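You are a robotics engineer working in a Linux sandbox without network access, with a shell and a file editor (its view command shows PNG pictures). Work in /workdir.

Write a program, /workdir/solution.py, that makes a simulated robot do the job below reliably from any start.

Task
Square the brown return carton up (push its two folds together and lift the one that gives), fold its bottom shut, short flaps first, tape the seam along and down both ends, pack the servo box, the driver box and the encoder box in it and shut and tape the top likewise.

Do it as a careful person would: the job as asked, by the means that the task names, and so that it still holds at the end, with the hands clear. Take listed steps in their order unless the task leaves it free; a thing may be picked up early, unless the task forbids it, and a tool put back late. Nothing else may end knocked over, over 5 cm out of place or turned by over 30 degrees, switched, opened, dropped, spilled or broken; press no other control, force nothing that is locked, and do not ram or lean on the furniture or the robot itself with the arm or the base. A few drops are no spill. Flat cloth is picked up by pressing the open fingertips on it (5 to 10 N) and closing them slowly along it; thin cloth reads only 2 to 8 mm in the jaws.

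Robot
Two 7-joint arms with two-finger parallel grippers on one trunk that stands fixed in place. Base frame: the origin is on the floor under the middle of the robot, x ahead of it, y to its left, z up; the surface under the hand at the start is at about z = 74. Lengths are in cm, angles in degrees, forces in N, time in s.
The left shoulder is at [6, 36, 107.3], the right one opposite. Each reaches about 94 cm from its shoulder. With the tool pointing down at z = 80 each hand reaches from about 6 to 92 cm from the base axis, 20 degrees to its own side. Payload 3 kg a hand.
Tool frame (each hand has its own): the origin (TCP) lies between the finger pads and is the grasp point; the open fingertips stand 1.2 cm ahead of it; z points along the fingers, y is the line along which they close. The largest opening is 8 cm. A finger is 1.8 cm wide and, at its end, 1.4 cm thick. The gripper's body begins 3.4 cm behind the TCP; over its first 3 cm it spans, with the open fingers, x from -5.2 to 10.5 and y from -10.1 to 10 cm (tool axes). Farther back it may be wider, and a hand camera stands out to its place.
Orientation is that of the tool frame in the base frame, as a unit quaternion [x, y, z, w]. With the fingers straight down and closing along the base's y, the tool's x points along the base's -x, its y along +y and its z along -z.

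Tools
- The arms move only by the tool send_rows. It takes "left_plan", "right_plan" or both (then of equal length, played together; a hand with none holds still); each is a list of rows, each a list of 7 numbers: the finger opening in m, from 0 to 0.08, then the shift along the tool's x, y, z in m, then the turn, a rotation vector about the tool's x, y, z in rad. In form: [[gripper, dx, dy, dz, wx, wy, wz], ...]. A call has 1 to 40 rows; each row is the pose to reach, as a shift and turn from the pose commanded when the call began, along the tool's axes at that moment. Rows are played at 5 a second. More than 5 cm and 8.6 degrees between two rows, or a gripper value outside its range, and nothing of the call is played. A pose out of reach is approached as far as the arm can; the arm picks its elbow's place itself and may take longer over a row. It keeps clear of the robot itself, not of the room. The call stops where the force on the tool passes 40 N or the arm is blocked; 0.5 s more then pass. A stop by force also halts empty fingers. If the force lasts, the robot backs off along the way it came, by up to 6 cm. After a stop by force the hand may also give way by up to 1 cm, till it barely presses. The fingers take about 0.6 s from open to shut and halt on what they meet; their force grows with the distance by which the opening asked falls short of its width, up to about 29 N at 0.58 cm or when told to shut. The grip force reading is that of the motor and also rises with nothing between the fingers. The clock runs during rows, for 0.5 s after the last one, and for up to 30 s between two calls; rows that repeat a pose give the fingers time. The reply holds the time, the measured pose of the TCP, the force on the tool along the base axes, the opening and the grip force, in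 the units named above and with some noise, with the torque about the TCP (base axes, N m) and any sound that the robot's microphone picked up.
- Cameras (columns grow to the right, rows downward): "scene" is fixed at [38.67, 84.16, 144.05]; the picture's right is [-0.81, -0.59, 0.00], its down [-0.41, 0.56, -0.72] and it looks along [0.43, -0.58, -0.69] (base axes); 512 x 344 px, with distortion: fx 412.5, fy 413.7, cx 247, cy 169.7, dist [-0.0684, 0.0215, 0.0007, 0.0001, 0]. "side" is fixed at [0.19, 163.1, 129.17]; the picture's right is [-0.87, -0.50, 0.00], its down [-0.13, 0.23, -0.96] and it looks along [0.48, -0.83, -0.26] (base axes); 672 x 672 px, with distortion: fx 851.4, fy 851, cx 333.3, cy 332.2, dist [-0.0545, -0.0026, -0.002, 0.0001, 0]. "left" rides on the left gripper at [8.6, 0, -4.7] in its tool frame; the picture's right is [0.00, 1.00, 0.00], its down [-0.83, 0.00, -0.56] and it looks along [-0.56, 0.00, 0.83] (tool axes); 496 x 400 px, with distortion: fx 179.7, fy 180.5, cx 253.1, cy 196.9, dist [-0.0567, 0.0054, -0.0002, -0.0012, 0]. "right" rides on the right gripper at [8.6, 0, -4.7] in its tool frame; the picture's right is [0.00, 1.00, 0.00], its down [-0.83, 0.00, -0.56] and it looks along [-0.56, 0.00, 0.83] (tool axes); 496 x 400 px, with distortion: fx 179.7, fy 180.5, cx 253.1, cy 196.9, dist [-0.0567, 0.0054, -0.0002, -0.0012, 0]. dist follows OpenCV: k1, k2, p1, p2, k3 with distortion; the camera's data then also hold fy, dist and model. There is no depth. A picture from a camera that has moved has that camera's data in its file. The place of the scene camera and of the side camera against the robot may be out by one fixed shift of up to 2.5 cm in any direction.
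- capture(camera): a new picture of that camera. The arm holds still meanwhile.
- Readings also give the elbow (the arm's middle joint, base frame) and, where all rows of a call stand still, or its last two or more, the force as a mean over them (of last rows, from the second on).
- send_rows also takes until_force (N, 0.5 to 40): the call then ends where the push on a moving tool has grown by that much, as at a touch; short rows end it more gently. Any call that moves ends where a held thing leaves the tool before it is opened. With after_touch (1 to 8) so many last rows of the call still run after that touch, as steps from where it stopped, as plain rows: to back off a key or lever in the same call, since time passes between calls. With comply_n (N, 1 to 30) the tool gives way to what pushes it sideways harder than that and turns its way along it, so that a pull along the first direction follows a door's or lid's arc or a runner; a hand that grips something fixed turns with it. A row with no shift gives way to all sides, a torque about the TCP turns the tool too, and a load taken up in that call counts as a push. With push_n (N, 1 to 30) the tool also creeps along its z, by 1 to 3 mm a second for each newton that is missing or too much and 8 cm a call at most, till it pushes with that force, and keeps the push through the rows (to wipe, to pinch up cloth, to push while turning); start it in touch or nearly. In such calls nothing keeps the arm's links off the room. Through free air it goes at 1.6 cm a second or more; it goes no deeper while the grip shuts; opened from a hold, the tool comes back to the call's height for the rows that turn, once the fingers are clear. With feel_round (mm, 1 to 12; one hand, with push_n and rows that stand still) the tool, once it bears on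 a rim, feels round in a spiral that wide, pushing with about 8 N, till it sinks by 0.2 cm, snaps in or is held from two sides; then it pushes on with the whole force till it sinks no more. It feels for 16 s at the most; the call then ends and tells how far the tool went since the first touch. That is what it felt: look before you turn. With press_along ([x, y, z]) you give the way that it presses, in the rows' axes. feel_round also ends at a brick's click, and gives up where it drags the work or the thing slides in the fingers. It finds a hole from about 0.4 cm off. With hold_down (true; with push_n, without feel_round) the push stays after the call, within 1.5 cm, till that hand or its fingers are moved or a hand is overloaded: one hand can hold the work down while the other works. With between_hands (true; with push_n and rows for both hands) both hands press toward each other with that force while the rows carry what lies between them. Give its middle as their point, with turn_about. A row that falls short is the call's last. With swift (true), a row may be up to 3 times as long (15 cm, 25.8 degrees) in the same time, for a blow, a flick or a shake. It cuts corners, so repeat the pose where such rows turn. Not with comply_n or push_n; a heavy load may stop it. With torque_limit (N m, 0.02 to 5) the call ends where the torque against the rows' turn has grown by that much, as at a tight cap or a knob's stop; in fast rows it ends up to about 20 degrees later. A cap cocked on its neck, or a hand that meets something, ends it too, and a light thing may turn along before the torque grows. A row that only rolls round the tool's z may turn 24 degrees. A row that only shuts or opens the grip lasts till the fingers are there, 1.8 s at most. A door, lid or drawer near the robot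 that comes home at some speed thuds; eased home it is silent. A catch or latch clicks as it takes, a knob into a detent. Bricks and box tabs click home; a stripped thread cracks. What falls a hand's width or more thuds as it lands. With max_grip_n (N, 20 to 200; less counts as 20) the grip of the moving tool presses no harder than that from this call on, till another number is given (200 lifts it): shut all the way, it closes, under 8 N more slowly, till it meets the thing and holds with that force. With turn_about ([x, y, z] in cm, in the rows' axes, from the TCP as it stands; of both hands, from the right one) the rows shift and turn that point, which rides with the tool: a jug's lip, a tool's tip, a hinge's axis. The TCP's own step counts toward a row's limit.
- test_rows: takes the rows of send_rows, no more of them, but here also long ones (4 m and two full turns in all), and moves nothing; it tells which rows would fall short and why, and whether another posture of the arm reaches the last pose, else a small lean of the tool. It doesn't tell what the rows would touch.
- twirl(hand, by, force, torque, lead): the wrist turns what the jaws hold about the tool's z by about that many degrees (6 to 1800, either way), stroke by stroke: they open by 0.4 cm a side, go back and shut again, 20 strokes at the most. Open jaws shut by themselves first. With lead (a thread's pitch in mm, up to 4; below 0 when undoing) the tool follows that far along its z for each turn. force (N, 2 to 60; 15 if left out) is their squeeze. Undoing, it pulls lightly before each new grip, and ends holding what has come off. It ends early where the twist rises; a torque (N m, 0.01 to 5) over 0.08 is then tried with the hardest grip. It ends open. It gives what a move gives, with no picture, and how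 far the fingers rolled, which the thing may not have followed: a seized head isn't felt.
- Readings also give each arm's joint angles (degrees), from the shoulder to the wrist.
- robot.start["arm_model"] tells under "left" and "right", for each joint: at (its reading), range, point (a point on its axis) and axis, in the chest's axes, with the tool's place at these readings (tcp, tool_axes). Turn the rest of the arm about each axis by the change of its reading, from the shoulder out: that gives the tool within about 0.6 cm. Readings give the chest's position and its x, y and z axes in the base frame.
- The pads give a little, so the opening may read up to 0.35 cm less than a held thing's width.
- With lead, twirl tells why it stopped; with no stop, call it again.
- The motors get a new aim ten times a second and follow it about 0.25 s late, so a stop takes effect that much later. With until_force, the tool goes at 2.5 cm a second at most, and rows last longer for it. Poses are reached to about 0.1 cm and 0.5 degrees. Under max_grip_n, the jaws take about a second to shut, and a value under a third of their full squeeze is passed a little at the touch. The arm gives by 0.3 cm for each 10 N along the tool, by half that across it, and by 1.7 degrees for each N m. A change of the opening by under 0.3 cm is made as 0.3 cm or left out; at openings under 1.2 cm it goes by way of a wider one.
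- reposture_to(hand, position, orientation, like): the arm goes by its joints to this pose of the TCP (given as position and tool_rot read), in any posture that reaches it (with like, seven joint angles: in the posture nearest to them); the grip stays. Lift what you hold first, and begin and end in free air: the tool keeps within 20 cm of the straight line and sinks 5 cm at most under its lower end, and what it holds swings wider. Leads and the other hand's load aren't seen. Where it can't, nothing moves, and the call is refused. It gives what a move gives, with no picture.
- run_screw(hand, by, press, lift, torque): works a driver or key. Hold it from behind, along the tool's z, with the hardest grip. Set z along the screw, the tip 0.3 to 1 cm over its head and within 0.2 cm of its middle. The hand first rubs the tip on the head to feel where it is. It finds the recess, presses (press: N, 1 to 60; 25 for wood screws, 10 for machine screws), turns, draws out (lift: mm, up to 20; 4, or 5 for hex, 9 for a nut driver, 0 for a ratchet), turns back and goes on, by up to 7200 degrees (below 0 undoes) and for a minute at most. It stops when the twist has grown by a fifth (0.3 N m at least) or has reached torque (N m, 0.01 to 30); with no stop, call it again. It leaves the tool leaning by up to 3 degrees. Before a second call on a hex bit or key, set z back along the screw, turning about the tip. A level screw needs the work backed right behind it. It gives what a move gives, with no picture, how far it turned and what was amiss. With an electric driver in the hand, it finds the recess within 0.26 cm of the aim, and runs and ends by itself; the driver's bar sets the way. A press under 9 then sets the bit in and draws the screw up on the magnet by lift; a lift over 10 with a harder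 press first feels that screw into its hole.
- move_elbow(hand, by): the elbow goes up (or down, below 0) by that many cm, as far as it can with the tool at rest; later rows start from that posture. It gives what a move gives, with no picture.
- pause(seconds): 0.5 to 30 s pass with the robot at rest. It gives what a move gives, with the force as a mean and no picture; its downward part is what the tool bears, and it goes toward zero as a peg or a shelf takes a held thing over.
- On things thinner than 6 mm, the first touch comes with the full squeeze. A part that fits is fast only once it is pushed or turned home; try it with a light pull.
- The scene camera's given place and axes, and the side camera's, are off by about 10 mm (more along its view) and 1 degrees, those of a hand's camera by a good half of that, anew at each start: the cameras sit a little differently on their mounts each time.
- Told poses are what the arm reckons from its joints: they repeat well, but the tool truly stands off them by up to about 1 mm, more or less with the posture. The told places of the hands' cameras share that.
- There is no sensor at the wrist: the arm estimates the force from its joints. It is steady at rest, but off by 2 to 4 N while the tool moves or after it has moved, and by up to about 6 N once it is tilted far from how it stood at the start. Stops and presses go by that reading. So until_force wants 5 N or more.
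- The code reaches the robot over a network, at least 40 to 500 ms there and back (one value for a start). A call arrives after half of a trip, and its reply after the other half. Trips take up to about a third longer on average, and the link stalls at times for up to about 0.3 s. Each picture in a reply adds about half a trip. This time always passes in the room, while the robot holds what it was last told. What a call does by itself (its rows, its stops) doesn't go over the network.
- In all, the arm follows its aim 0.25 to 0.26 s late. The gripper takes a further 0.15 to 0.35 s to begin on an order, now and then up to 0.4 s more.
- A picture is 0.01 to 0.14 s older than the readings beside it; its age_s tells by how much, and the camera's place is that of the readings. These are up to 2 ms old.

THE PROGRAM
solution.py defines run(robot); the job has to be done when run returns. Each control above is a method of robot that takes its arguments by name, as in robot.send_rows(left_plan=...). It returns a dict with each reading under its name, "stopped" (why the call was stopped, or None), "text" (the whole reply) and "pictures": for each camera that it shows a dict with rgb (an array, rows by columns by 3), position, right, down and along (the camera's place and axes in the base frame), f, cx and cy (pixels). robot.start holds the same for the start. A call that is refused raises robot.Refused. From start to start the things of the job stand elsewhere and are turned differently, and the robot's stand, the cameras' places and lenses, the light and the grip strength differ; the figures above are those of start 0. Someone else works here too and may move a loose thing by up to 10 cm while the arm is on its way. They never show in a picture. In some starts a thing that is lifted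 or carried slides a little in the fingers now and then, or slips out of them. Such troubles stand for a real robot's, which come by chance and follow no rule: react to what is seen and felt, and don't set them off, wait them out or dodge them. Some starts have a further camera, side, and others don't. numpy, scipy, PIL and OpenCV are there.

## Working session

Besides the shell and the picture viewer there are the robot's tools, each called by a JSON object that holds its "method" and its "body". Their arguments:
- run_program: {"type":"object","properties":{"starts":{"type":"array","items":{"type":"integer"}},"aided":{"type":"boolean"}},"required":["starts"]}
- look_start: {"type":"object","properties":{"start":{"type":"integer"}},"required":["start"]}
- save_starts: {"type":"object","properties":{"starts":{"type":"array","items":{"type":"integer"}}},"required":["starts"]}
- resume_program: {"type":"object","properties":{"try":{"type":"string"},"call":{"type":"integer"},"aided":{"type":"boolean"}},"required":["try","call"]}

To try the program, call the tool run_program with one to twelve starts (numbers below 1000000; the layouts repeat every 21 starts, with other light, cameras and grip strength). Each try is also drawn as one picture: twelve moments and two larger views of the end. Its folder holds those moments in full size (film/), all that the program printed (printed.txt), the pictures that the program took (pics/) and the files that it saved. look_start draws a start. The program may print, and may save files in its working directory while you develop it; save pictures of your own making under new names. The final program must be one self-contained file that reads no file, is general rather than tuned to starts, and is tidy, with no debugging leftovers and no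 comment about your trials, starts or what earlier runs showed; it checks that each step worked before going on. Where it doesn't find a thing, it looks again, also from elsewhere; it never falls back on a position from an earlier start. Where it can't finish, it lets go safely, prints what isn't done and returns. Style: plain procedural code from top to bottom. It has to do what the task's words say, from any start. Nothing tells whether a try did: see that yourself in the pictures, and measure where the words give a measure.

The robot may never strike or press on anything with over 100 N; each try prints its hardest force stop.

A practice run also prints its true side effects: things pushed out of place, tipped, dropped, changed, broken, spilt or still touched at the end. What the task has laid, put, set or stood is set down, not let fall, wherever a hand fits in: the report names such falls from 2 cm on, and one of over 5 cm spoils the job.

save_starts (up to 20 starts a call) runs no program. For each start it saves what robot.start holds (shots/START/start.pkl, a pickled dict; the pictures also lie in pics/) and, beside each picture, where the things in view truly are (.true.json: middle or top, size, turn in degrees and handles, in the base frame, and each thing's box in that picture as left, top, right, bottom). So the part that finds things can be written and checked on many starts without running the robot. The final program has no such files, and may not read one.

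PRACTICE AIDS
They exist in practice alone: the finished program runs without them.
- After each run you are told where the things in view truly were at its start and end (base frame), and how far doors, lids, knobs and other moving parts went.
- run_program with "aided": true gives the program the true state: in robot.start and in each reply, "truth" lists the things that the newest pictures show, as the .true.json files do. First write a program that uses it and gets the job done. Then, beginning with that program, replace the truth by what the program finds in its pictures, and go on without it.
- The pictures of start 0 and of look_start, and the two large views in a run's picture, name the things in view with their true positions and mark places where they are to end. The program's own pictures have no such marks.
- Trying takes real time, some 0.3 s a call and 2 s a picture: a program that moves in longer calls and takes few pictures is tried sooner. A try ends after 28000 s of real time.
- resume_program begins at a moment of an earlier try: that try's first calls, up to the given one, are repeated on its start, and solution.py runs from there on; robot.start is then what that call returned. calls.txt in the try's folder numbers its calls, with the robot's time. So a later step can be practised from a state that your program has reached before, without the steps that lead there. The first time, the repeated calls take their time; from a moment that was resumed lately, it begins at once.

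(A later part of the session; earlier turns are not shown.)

```bash
cd /workdir; sed -n 400,780p src/c_job.py
```

```text
        tips = FLAP * up_flap - (FLAP - radius) * up_finger - inner * inward
    elif fold < 90 - lean:
        tips = radius * up_flap - inner * inward
    else:
        tips = (radius - inner + outer) * up_flap - outer * inward
    return tips_at(hinge + board * off_flap + tips, leaning(out, lean, camera_side))


def arc(start, end):
    return np.linspace(start, end, int(abs(end - start) / 6) + 2)


def fold_short_flaps(carton, most):
    """Bends both short flaps in past square, each with the inner finger of an open hand."""
    flaps = hinges(carton, carton.state, short=True)
    start = min(*carton.folds[:2], 10) - 8

    def hands(fold, gap=0.0):
        return [shifted(on_flap(hinge, out, fold, np.interp(fold, [120, 170], [20, 3]),
                                np.interp(fold, [-30, 0], [5.2, 4.4]), -carton.across,
                                faces=(4.0, 4.0 + FINGER_THICKNESS)), gap * out) for hinge, out in flaps]

    now.opening.update(left=8.0, right=8.0)
    travel_both(hands(start, 1.5))
    move_both(*[hands(fold) for fold in arc(start, most)], step=1)
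    take(now.robot.pause(seconds=8))    # the creases set
    move_both(*[hands(fold) for fold in arc(most, 50)], step=1.5)
    move_both(both_shifted(hands(50), 8 * Z))


def on_long_flap(hand, carton, end, fold, gap=0.0):
    hinge, out = hinges(carton, end, short=False)[HANDS.index(hand)]
    lean = np.interp(fold, [-45, 20, 80], [-8, 5, 22]) if hand == 'left' else np.interp(fold, [0, 60], [42, 52])
    radius = 5.0 if hand == 'left' else np.interp(fold, [20, 55], [5.2, 5.9])
    return shifted(on_flap(hinge, out, fold, lean, radius, out), gap * out)


def fold_long_flaps_together(carton):
    def hands(fold, gap=0.0):
        return [on_long_flap(hand, carton, 'bottom', fold, gap) for hand in HANDS]

    now.opening.update(left=8.0, right=8.0)
    travel_both(hands(0, 1.8))
    move_both(*[hands(fold) for fold in arc(0, 45)], step=0.8)
    move_both(*[hands(fold) for fold in arc(45, 92)], step=0.8)
    move_both(*[hands(fold) for fold in arc(92, 30)], step=1.5)
    move_both(both_shifted(hands(30), 6 * Z))


def fold_long_flaps_in_turn(carton):
    """The left hand holds both short flaps down while the right folds the near flap; then the far one."""
    far, near = np.minimum(carton.folds[2:], 10) - 8
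    hold = tips_at(at_height(carton.centre + 4.3 * carton.across, RIM['top']), tool_axes(-Z, carton.across))
    now.opening.update(left=8.0, right=8.0)
    travel_both([shifted(hold, 7 * Z), on_long_flap('right', carton, 'top', near, 1.5)], RIM['top'] + 12)
    move('left', hold, step=0.8)
    move('right', *[on_long_flap('right', carton, 'top', fold) for fold in arc(near, 92)], step=1)
    move('left', shifted(hold, 3 * Z), step=1.5)
    travel('left', on_long_flap('left', carton, 'top', far, 1.5), RIM['top'] + 9)
    move('left', *[on_long_flap('left', carton, 'top', fold) for fold in arc(far, 92)], step=1)
    move_both(*[[on_long_flap(hand, carton, 'top', fold) for hand in HANDS] for fold in arc(92, 25)], step=1.5)
    move_both(both_shifted([now.pose[hand] for hand in HANDS], 6 * Z))


def shut_end(short_most, short_rest, short_least, fold_long_flaps):
    """Folds the short flaps in, so far that they rest low enough for the long ones to pass, and then those."""
    carton = find_carton()
    if max(carton.folds[2:]) < 18:
        expect_folds((short_rest, short_rest, *carton.folds[2:]))
        fold_short_flaps(carton, short_most)
        carton = find_carton()
        if min(carton.folds[:2]) < short_least:
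            raise Trouble('the short flaps did not stay in')
    expect_folds(FOLDED)
    fold_long_flaps(carton)
    if min(find_carton().folds[2:]) < 18:
        raise Trouble('the long flaps did not stay in')


def inside_flap(hinge, out, spread, lean=18):
    """The pose in which the fingers bear from inside on a flap that is spread by that angle."""
    return on_flap(hinge, -out, spread, -np.interp(spread, [20, 110], [lean, 0]),
                   np.interp(spread, [20, 100], [5.3, 4.4]), out, board=0.0)


def spread_short_flaps(carton):
    def hands(spread):
        return [inside_flap(hinge, out, spread) for hinge, out in hinges(carton, 'top', short=True)]

    now.opening.update(left=8.0, right=8.0)
    travel_both(hands(-10), RIM['top'] + 11)
    move_both(*[hands(spread) for spread in arc(-10, 138)], step=1)
    move_both(*[hands(spread) for spread in arc(138, 55)], step=1.5)
    move_both(both_shifted(hands(55), 8 * Z))


def spread_long_flaps(carton):
    def hands(spread):
        return [inside_flap(hinge + 4.5 * SIDE[hand] * carton.along, out, spread, 18 if hand == 'left' else 32)
                for hand, (hinge, out) in zip(HANDS, hinges(carton, 'top', short=False))]

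    rest_both()
    for hand, pose in zip(HANDS, hands(-10)):
        travel(hand, pose, RIM['top'] + 11)
    move_both(*[hands(spread) for spread in arc(-10, 108)], step=1)
    move_both(*[hands(spread) for spread in arc(108, 30)], step=1.5)
    move_both(both_shifted(hands(30), 7 * Z))


def open_top():
    """Bends the top flaps outward, so that a hand gets down to the rim."""
    carton = find_carton()
    if max(carton.folds[:2]) > -40:
        expect_folds((*SPREAD[:2], *carton.folds[2:]))
        spread_short_flaps(carton)
        carton = find_carton()
    if max(carton.folds[2:]) > -35:
        expect_folds(SPREAD)
        spread_long_flaps(carton)
    if max(find_carton().folds) > -35:
        raise Trouble('the top flaps did not stay open')


# ------------------------------------------------------------------ taping

TAPE_YAW = 170.0
TAPE_PLACES = [-14.1, -11.9, *range(-9, 10, 2), 11.9, 14.1]    # from the seam's middle, and on down the end walls


def gun_waiting():
    return np.array([66.0, -24.0, 104.0]), gun_grip(gun_park())[1]


def end_hold(carton, height, along, twist=0.0):
    """The left hand's open fingers on both long flaps, that far along the seam from its middle."""
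    wrist_side = heading(carton.yaw + twist)
    return tips_at(at_height(carton.centre + along * carton.along, height), leaning(wrist_side, 30, wrist_side))


def side_hold(carton, height, aside):
    """The left hand's fingers that far beside the seam."""
    return tips_at(at_height(carton.centre + aside * carton.across - 1.5 * carton.along, height),
                   leaning(carton.across, 40, carton.across))


def press_on(hold, push):
    """Brings the left hand down to that pose, and on from there until it presses with that force."""
    free = force('left')[2]
    move('left', hold, step=0.6)
    for _ in range(7):
        if force('left')[2] - free > push:
            return now.pose['left'][0][2] - hold[0][2]
        move('left', shifted(now.pose['left'], -0.15 * Z))
    raise Trouble('the flaps were not felt')


def press_flaps(carton, height, push, along=7.0):
    """Presses on both long flaps; tells the height of the fingertips at which that gives the force."""
    now.opening['left'] = 8.0
    travel('left', end_hold(carton, height + 5.5, along), height + 9)
    return height + press_on(end_hold(carton, height, along), push)


def lift_off():
    move('left', shifted(now.pose['left'], 6 * Z), step=1.2)


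def slide_carton(centre, yaw, off, askew):
    """Presses on the long flaps and slides the carton until it is no farther off and askew from that place.

    It turns best about the end that is not held, and it lags behind the hand, the more while the flaps are loose.
    Pulled along by one end, it would tip over.
    """
    def hold(way):
        axis = heading(way[3])
        return end_hold(thing_at(way[:3] + LENGTH / 2 * axis, way[3]), height, along, way[4])

    for _ in range(5):
        carton = find_carton()
        turn = yaw - carton.yaw
        if np.linalg.norm(carton.centre - centre) < off and abs(turn) < askew:
            return carton
        expect(carton.state, carton.folds, centre, yaw)
        lag = np.sign(turn) * (2 if carton.state in now.taped else 9)
        start = np.r_[carton.centre - LENGTH / 2 * carton.along, carton.yaw, 0]
        end = np.r_[centre - LENGTH / 2 * heading(yaw), yaw, lag]
        middle = start + (end - start) * ([0.6, 0.6, 0, 0, 0] if turn > 0 else [0.4, 0.4, 0, 1, 1])
        pulled = (end - start)[:3] @ heading(middle[3]) > 1
        along = LENGTH / 2 - 0.46 * (RIM[carton.state] - TABLE) if pulled else 7.5
        height = press_flaps(carton, RIM[carton.state] + 0.4, 13, along)
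        move('left', *[hold(way) for a, b in ((start, middle), (middle, end))
                       for way in np.linspace(a, b, 4 + int(math.dist(a[:3], b[:3]) / 2 + abs(b - a)[3] / 4))[1:]])
        lift_off()
    raise Trouble('the carton would not slide to its place')


def run_tape(carton):
    """Rolls the tape up the far wall, along the seam and down the near wall, and tears it off.

    Where it passes places that are still bare, it must be heard to unroll.
    """
    top, wall = RIM[carton.state] + BOARD / 2, LENGTH / 2 + BOARD + 1.1
    bare = now.bare[carton.state]
    at = np.array([-wall - 3.0, 5.0, 20.0, 0.0])    # along the seam, over the top, slope, beside the seam

    def pose(x, z, slope, aside):
        yaw = np.interp(x, [-9, 9], [min(carton.yaw, 164), max(carton.yaw, 176)])
        return roller_at(at_height(carton.centre + x * carton.along + aside * carton.across, top + z),
                         heading(yaw), slope)

    def roll(*goals, step=0.7):
        poses = []
        for goal in goals:
            goal = np.r_[goal, at[len(goal):]]
            count = int(max(math.dist(at[:2], goal[:2]) / step, abs(goal[2] - at[2]) / 5)) + 1
            poses += [pose(*point) for point in np.linspace(at, goal, count + 1)[1:]]
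            at[:] = goal
        move('right', *poses)

    def lay(points, inward):
        """Presses along the points; where no tape is heard to unroll, again, deeper or to one side."""
        lengths = [np.sign(x) * (LENGTH / 2 + BOARD - z) if inward[0] else x for x, z, _ in points]
        points = np.array([(*point, at[3]) for point in points])
        inward, aside = np.array([*inward, 0, 0]), np.array([0, 0, 0, 1])
        for i in range(len(points) - 1):
            due = {place for place in bare if lengths[i] < place < lengths[i + 1]}
            for change in (0, 0.4 * inward, 0.4 * inward + 1.2 * aside, 0.4 * inward - 1.2 * aside):
                start, end = points[i:i + 2] + change
                if not np.allclose(at, start):
                    roll(at - (1.2 if i or np.any(change) else 0) * inward, start - 1.2 * inward, step=1.2)
                now.heard.clear()
                roll(start, end)
                if 'rip' in now.heard or not due:
                    break
            else:
                roll(at - 2.5 * inward)
                raise Trouble('the tape did not unroll')
            points += change
            bare.difference_update(due)
            if inward[1]:
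                now.taped.add(carton.state)

    press_flaps(carton, top + 0.2, 12)
    move('right', pose(*at), step=3, turn=6)
    roll((-wall - 2.0, 0.0, 8), (-wall - 1.2, -6.3, 8), step=1.5)
    lay([(-wall + 1.6, z, 8) for z in (-6.3, -2.7, -0.6)], (1, 0))
    roll((-wall + 0.5, -0.3, 8), (-wall + 0.4, 1.0, 8), (-wall + 0.7, 2.1, 7), (-9.5, 2.1, 7))
    lay([(x, 0.85, 7) for x in (-9.5, -6.5, -3.5)], (0, -1))
    hold = side_hold(carton, top, 5.7)
    move('left', shifted(now.pose['left'], 3 * Z + carton.along), step=1.5)
    move('left', shifted(now.pose['left'], 3 * Z + 10 * carton.across), shifted(hold, 4 * Z + 2 * carton.across),
         shifted(hold, 1.2 * Z))
    move('left', hold, step=0.3)
    lay([(x, at[1], slope) for x, slope in ((-3.5, 7), (1.0, 10), (5.5, 10), (10.0, 10))], (0, -1))
    roll((11.3, 1.8, 15), (wall + 0.9, 1.2, 58), (wall + 0.9, -1.3, 84), step=1)
    move('left', side_hold(carton, top + 1.2, 5.7), side_hold(carton, top + 1.2, 0.5), step=1.2)
    press_on(side_hold(carton, top - 0.1, 0.5), 8)
    lay([(wall - 0.65, z, slope) for z, slope in ((-1.3, 84), (-4.0, 88), (-7.0, 88))], (-1, 0))
    roll((wall + 2, -6.5, 88), (wall + 2, 0.0, 70), (wall + 1, 5.0, 50), step=1.5)
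    lift_off()
    rest('left')
    roll((4.0, 6.0, 25), step=3)
    move('right', gun_waiting(), step=3, turn=6)


def bare_places(carton):
    """Those of the tape's places at which the seam has the same hue as the board beside it."""
    top, wall = RIM[carton.state] + BOARD, LENGTH / 2 + BOARD
    travel_both([looking(at_height(carton.centre + 25 * SIDE[hand] * carton.along - 11 * carton.across, top + 16),
                         at_height(carton.centre + 8 * SIDE[hand] * carton.along, top)) for hand in HANDS])
    views = {hand: photo(hand) for hand in HANDS}
    rest_both()
    bare = set()
    for place in TAPE_PLACES:
        point = at_height(carton.centre + np.clip(place, -wall, wall) * carton.along, top - max(abs(place) - wall, 0))
        on, beside = (colours_at(views['left' if place > 0 else 'right'],
                                 point + np.outer(np.r_[offsets, -offsets], carton.across))[:, 1:].mean(axis=0)
                      for offsets in (np.linspace(0.4, 1.4, 6), np.linspace(4.0, 5.5, 6)))
        contrast = abs(on - beside).sum()
        if not contrast > (0.25 if abs(place) < wall else 0.09):
            bare.add(place)
    return bare


def tape_seam(end, gun_place):
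    """Slides the carton to where the gun reaches both ends, tapes it, slides it back and lays the gun at that place."""
    bench = np.array([max(now.site[0], 66.0), -2.0, 0.0])
    back = np.array([now.site[0], max(SITE_Y, gun_place.centre[1] + 22), 0.0])
    now.bare.setdefault(end, set(TAPE_PLACES))
    for _ in range(4):
        if end in now.taped or 'right' not in now.held and find_carton().yaw > 110:
            slide_carton(back, 88.0, 3.5, 20.0)
            rest('left')
        if end in now.taped:
            lay_gun(gun_place)
            now.bare[end] = bare_places(now.carton)
            if not now.bare[end]:
                return
        take_gun()
        move('right', gun_waiting(), step=2.5, turn=5)
        carton = slide_carton(bench, TAPE_YAW, 2.5, 9.0)
        expect_folds(carton.folds)
        run_tape(carton)
    raise Trouble('the tape does not cover the seam and both ends')


# ------------------------------------------------------------------ the job

def back_off():
    """Brings both hands up and out of the way after a trouble; a box that is still held goes back to its place."""
    now.broken_off = True
    for hand in HANDS:
        now.pose[hand] = measured(hand)
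        if hand in now.held and set_jaws(hand, 0.0, max_grip=200 if now.held[hand].name == GUN else 20) < 1:
            del now.held[hand]
        if hand not in now.held:
            rest(hand)
    for hand, held in list(now.held.items()):
        if held.name == GUN:
            move(hand, shifted(now.pose[hand], 12 * Z), step=2.5)
            move(hand, gun_waiting(), step=2.5, turn=5)
        else:
            put_down(hand, held.pose, 18.0)
            rest(hand)


def steps():
    return [
        ('finding the table and the things', find_table),
        *[('moving the %s aside' % name, partial(move_aside, name)) for name in BOXES],
        ('laying the tape gun ready', park_gun),
        ('squaring the carton up', square_up),
        ('standing it bottom up', stand_bottom_up),
        ('folding its bottom shut', partial(shut_end, 170, 92, 78, fold_long_flaps_together)),
        ('taping its bottom', lambda: tape_seam('bottom', gun_park())),
        ('laying it on its wall', lay_on_wall),
        ('standing it upright', stand_upright),
        ('opening its top', open_top),
        *[('packing the ' + name, partial(pack, name)) for name in BOXES],
        ('folding its top shut', partial(shut_end, 140, 58, 48, fold_long_flaps_in_turn)),
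        ('taping its top', lambda: tape_seam('top', now.gun_home)),
    ]


def let_go():
    """Leaves both hands empty and clear; the gun goes to the side on which the carton is not."""
    back_off()
    if 'right' in now.held:
        on_bench = now.carton and find_carton().centre[1] < 10
        lay_gun(thing_at(now.site + 2.3 * X, 0.0) if on_bench else gun_park())
    rest_both()


def attempt(name, step):
    """Runs a step, and after a trouble backs off and runs it again; tells whether it got done."""
    for tries in range(5):
        try:
            if tries:
                back_off()
            step()
            return True
        except (Trouble, now.robot.Refused) as trouble:
            print('While %s: %s' % (name, trouble))
    return False


def begin(robot):
    vars(now).update(robot=robot, readings=dict(robot.start), heard=[], held={}, seen={}, edge=None, site=None,
                     carton=None, broken_off=False, taped=set(), bare={}, packed={}, gun_home=None)
    now.pose = {hand: measured(hand) for hand in HANDS}
    now.opening = {hand: 8.0 for hand in HANDS}
    now.mount = {hand: np.zeros(6) for hand in HANDS}


def run(robot):
    begin(robot)
    job = steps()
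    while job and attempt(*job[0]):
        job.pop(0)
    attempt('letting go', let_go if job else rest_both)
    print('Not done: ' + '; '.join(name for name, _ in job) if job else 'The carton is packed and taped.')
```

```bash
cd /workdir; cat src/b_things.py
```

```text
# ------------------------------------------------------------------ finding the things

GUN, FLAT = 'tape gun', 'flat carton'
# How far the left, right, far and near flap are folded in.
UNFOLDED, FOLDED, SHUT, SPREAD = (0, 0, 0, 0), (88, 88, 38, 38), (90, 90, 90, 90), (-65, -65, -52, -52)
GUN_HUB = np.array([3.7, 0.92, TABLE + 5.35])
DEPTH = WALL / 2 + FLAP    # from the middle of the walls to the tips of unfolded flaps
TOPS = {**{name: size[2] for name, size in BOXES.items()}, GUN: 5.35, FLAT: 0.9}


def ring(centre, radius):
    points = [centre + radius * heading(angle) for angle in np.linspace(0, 360, 17)]
    return [np.array([a, b - a, 0.02 * unit(a - centre), 0.02 * Z]) for a, b in zip(points, points[1:])]


def shape_of(name, ground=TABLE):
    if name == GUN:
        blocks = [block((-15.25, -2.5), (-2.82, -0.78), (TABLE + 1.75, TABLE + 4.05))]
        blocks += ring(GUN_HUB, 3.62) + ring(GUN_HUB, 5.35)
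    elif name == FLAT:
        blocks = [block(np.array([-0.5, 0.5]) * (LENGTH + WIDTH), (-DEPTH, DEPTH), (TABLE, TABLE + TOPS[name]))]
    else:    # a box, with a stripe along its lid
        length, width, height = BOXES[name]
        ends, top = (-length / 2, length / 2), ground + height
        blocks = [block(ends, (-width / 2, width / 2), (ground, top)),
                  block(ends, (-0.43 * width, -0.335 * width), (top, top + 0.02))]
    return lambda: blocks


def thing_at(centre, yaw, **more):
    along = heading(yaw)
    return SimpleNamespace(centre=at_height(centre, 0.0), yaw=yaw, along=along, across=np.cross(along, Z), **more)


def colours_at(view, points):
    """The colours of those points, and NaN where the view does not show them."""
    spots = pixels(view, points)
    shown = (values_at(view.clear, spots) > 0) & ((points - view.eye) @ view.axes[:, 2] > 5)
    return np.where(shown[..., None], values_at(view.colour, spots), np.nan)


def from_above(views, height):
    """A grid over the table at that height, and its colours against the table's own."""
    xs, ys = np.arange(now.edge, now.edge + 46, 0.5), np.arange(-42, 86, 0.5)
    grid = np.stack(np.meshgrid(xs, ys, [TABLE + height], indexing='ij'), axis=-1)[:, :, 0]
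    total, count = np.zeros(grid.shape), np.full(grid.shape[:2], 0.05)
    for view in views:
        colours = colours_at(view, grid)
        shown = np.isfinite(colours[..., 0])
        table = colours[shown & (abs(grid[..., 0] - now.edge - 16) < 13) & (abs(grid[..., 1] - 30) < 52)]
        if len(table) > 100:
            palest = table[np.argsort(table[:, 1] + table[:, 2])[len(table) // 20:len(table) // 3]]
            weight = shown * (30 / np.linalg.norm(grid - view.eye, axis=2)) ** 3
            total += weight[..., None] * np.nan_to_num(colours - np.median(palest, axis=0))
            count += weight
    return grid, total / count[..., None]


def likeness(views, name):
    """A grid over the table, and how much that thing's colours show round each of its places, 1 being plenty."""
    def blurred(image, radius):
        return cv2.GaussianBlur(image, (0, 0), 2 * radius, borderType=cv2.BORDER_CONSTANT)

    grid, colours = from_above(views, TOPS[name])
    red, yellow = colours[..., 1], colours[..., 2]
    if name == 'servo box':
        score = blurred(np.clip(-2 * np.maximum(red, yellow), 0, 0.5), 2)
    elif name == 'driver box':
        score = blurred(np.clip(2 * np.minimum(-red, yellow + 0.05), 0, 0.5), 2)
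    elif name == 'encoder box':    # white, with a red stripe
        ground = cv2.morphologyEx(red, cv2.MORPH_OPEN, np.ones((5, 5)))
        white = maximum_filter(np.hypot(ground, yellow), 5) < 0.22
        score = 20 * blurred(np.clip(red - ground - 0.04, 0, 0.2) * white, 1.5)
    elif name == GUN:
        score = blurred(np.clip(red - yellow, 0, 0.6), 3)
    else:
        score = blurred(np.exp(-((red - 0.17) ** 2 + (yellow - 0.22) ** 2) / 0.12 ** 2), 7)
    return grid, score


def slit_darkness(views, flat):
    """How dark the slits between the flaps are where they should lie."""
    ends = np.r_[np.arange(5.5, 11, 0.5), -np.arange(5.5, 11, 0.5)]
    points = (at_height(flat.centre, TABLE + 1.3) + ends[:, None, None] * flat.across
              + ((WIDTH - LENGTH) / 2 + np.arange(-1.2, 1.3, 0.1))[:, None] * flat.along)
    greys = np.concatenate([colours_at(view, points)[..., 0] for view in views])
    greys = greys[np.isfinite(greys).all(axis=1)]
    return np.sum(np.median(greys, axis=1) - greys.min(axis=1))


def spot(views, name, *places):
    """Where the views show that thing lying on the table, at one of those places or elsewhere, or None."""
    grid, colour = likeness(views, name)
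    peaks = (colour == maximum_filter(colour, 11)) & (colour > 0.04)
    for place in [*places, *grid[peaks][np.argsort(-colour[peaks])[:4]]]:
        place = at_height(place, TABLE + TOPS[name])
        near = [view for view in views if np.isfinite(colours_at(view, place)[0])]
        near = sorted(near, key=lambda view: np.linalg.norm(view.eye - place))[:4]
        if not near:
            continue
        turns = np.arange(0, 180 if name == FLAT else 360, 10 if name in BOXES else 5)
        guesses = search(near, shape_of(name), np.r_[place[:2], 0.0], 3.0 if name in BOXES else 6.0, turns)
        score, fit = best_fit(near, shape_of(name), guesses, [2, 2, 10], split=name == GUN)
        hue = colour[np.linalg.norm(grid[..., :2] - fit[:2], axis=2) < 2].max(initial=0)
        if score > 0.55 and hue > 0.04:
            both_ways = [thing_at(fit, wrapped(fit[2] + turn), score=score, hue=hue) for turn in (0, 180)]
            now.seen[name] = max(both_ways, key=lambda flat: slit_darkness(near, flat)) if name == FLAT else both_ways[0]
            return now.seen[name]
    return None


def still_there(view, name):
    thing = now.seen[name]
    guesses = search([view], shape_of(name), np.r_[thing.centre[:2], thing.yaw], 0.6, (-4, -2, 0, 2, 4))
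    return best_fit([view], shape_of(name), guesses, [0.3, 0.3, 2], split=name == GUN)[0] > 0.5


def survey(shift=0.0):
    """Pictures of the whole table from both hands."""
    rest_both()
    views = []
    for pair in SURVEY:
        move_both([looking(np.add(eye, [0, shift, abs(shift)]), target) for eye, target in pair])
        views += [photo(hand) for hand in HANDS]
    rest_both()
    return views


def find_table():
    """Calibrates both cameras, finds the table's front edge and chooses the site of the work."""
    def edge():
        return [block((0, 0.02), (-35, 45), (TABLE - 0.02, TABLE))]

    views = survey()
    for hand in HANDS:
        calibrate([view for view in views if view.hand == hand])
    guesses = search(views, edge, np.array([55.0, SITE_Y, 0.0]), (11.4, 0), np.arange(-6, 7), keep=3)
    score, fit = best_fit(views, edge, guesses, [1, 0.01, 2])
    if score < 0.3:
        raise Trouble("the table's edge was not seen")
    now.edge, now.site = fit[0], np.array([fit[0] + 9.5, SITE_Y, 0.0])
    for name in TOPS:
        spot(views, name)


def hand_for(place):
    return 'left' if place[1] > SITE_Y else 'right'


def look_down(hand, place, back, up, bearing=0.0):
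    """A picture of that place from so far back toward the shoulder, or round from there, and so far up."""
    target = at_height(place, TABLE + 2)
    away = heading(yaw_of(target - SHOULDER[hand]) + bearing)
    poses = [looking(target - (back + more) * away + up * Z, target) for more in range(30)]
    now.opening[hand] = 8.0
    travel(hand, next((pose for pose in poses if within_reach(hand, pose)), poses[-1]))
    return photo(hand)


def find(name):
    """Looks closely at a thing where it was last seen, and over the whole table when it is not there."""
    back, up = (9, 18) if name in BOXES else (12, 25)
    for shift in (0, 0, 3, -3):
        if name in now.seen:
            expected = now.seen.pop(name).centre
            hand = {GUN: 'right', FLAT: 'left'}.get(name) or hand_for(expected)
            views = [look_down(hand, expected, back, up, bearing) for bearing in (-45 * SIDE[hand], 0)]
            thing = spot(views, name, expected)
            if thing and np.linalg.norm(thing.centre - expected) < 6:
                return thing
        if name not in now.seen:
            spot(survey(shift), name)
    raise Trouble('the %s was not found' % name)


def hinges(carton, end, short):
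    """The hinge's middle and the outward direction of the left hand's flap and of the right hand's."""
    out, half = (carton.along, LENGTH / 2) if short else (carton.across, WIDTH / 2)
    middle = at_height(carton.centre, RIM[end] - BOARD * short)
    return [(middle + half * out, out), (middle - half * out, -out)]


def carton_shape(state):
    """The carton lying on a long wall, open or with its far end shut, or standing with its bottom or top up."""
    half_x, half_y = LENGTH / 2 + BOARD, WIDTH / 2 + BOARD

    def lying(shear):
        body = block((-half_x, half_x), (-DEPTH if state == 'open' else -WALL / 2 - BOARD, DEPTH), (TABLE, TABLE + 2 * half_y))
        body[0, 0] -= WIDTH / 2 * sin(shear)
        body[3] = WIDTH * X * sin(shear) + (WIDTH * cos(shear) + 2 * BOARD) * Z
        return [body]

    def standing(shear, *folds):
        blocks = [block((-half_x, half_x), (-half_y, half_y), (TABLE, RIM[state]))]
        flaps = [flap for short in (True, False) for flap in hinges(thing_at(0 * X, 0), state, short)]
        for (hinge, out), fold, length in zip(flaps, folds, (WIDTH, WIDTH, LENGTH, LENGTH)):
            side = np.cross(Z, out) * (length - 0.5)
            blocks.append([hinge - side / 2, side, FLAP * (Z * cos(fold) - out * sin(fold)),
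                           BOARD * (out * cos(fold) + Z * sin(fold))])
        return np.array(blocks) @ np.array([X, Y + X * sin(shear), Z])

    return standing if state in RIM else lying


def fit_carton(views, expected, reach):
    state, shape, folds = expected.state, carton_shape(expected.state), expected.folds
    if state in now.taped:
        shape, folds = lambda shear: carton_shape(state)(shear, *SHUT), ()
    spread = [2, 2, 10, 2 if state in RIM else 8] + [15] * len(folds)
    guesses = []
    for shear in range(-87, 15, 6) if state == 'open' else [0]:
        guesses += search(views, shape, np.r_[expected.centre[:2], expected.yaw, shear, folds], reach,
                          np.arange(-reach, reach + 1) * 4, keep=3)
    guesses = sorted(guesses, key=lambda guess: -support(views, shape, guess))[:5]
    for guess in guesses:
        for i in range(4, len(guess)):
            options = [np.r_[guess[:i], fold, guess[i + 1:]] for fold in np.arange(-78, 95 if i < 6 else 60, 6)]
            guess[:] = max(options, key=lambda fit: support(views, shape, fit) - 4e-4 * abs(fit[i] - folds[i - 4]))
    score, fit = best_fit(views, shape, guesses, spread)
    return thing_at(fit, fit[2], shear=fit[3], folds=fit[4:], score=score, views=views, state=state)


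def carton_views(carton, round_by):
    """Two pictures from opposite corners; the left hand takes both while the right holds the gun."""
    centre, yaw, top = carton.centre, carton.yaw, RIM.get(carton.state, TABLE + 11)
    target = at_height(centre, (TABLE + top) / 2 + 2)
    offsets = [(-17, 21), (-17, -21)] if yaw < 130 else [(-20, 15), (12, 21)]
    if yaw < 130 and 'right' not in now.held:
        round_by += np.clip(yaw - 90, -20, 25)
    poses = [looking(at_height(centre, top + 22) + turned(Z, round_by) @ [*offset, 0], target) for offset in offsets]
    now.opening['left'] = 8.0
    if 'right' not in now.held:
        now.opening['right'] = 8.0
        travel_both(poses)
        return [photo(hand) for hand in HANDS]
    views = []
    for pose in poses[::-1]:
        travel('left', pose)
        views.append(photo('left'))
    return views


def expect(state, folds=(), centre=None, yaw=90.0):
    """Notes how the carton will be after the coming move: near that place, or else near the site."""
    before = now.carton if now.carton and now.carton.views else None
    now.carton = thing_at(now.site if centre is None else centre, yaw, state=state, folds=folds, views=None,
                          before=before)


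def expect_folds(folds):
    expect(now.carton.state, folds, now.carton.centre, now.carton.yaw)


def find_carton():
    """The carton as it was found last, or as it is found anew if something may have touched it since.

    After a move that was broken off it may as well be as it was before that move, or half way.
    """
    expected = now.carton
    if expected.views:
        return expected
    options = [expected]
    if now.broken_off and expected.before:
        before = expected.before
        options += [before, thing_at((before.centre + expected.centre) / 2, (before.yaw + expected.yaw) / 2,
                                     state=expected.state, folds=expected.folds)]
    for round_by, reach in ((0, 5), (15, 12), (-15, 12)):
        fits, views = [], None
        for option in options:
            if not views or np.linalg.norm(option.centre - expected.centre) > 6:
                views = carton_views(option, round_by)
            fits.append(fit_carton(views, option, reach))
        carton = max(fits, key=lambda fit: fit.score)
        if carton.score > 0.45:
            now.carton, now.broken_off = carton, False
            return carton
    raise Trouble('the carton was not found')
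```

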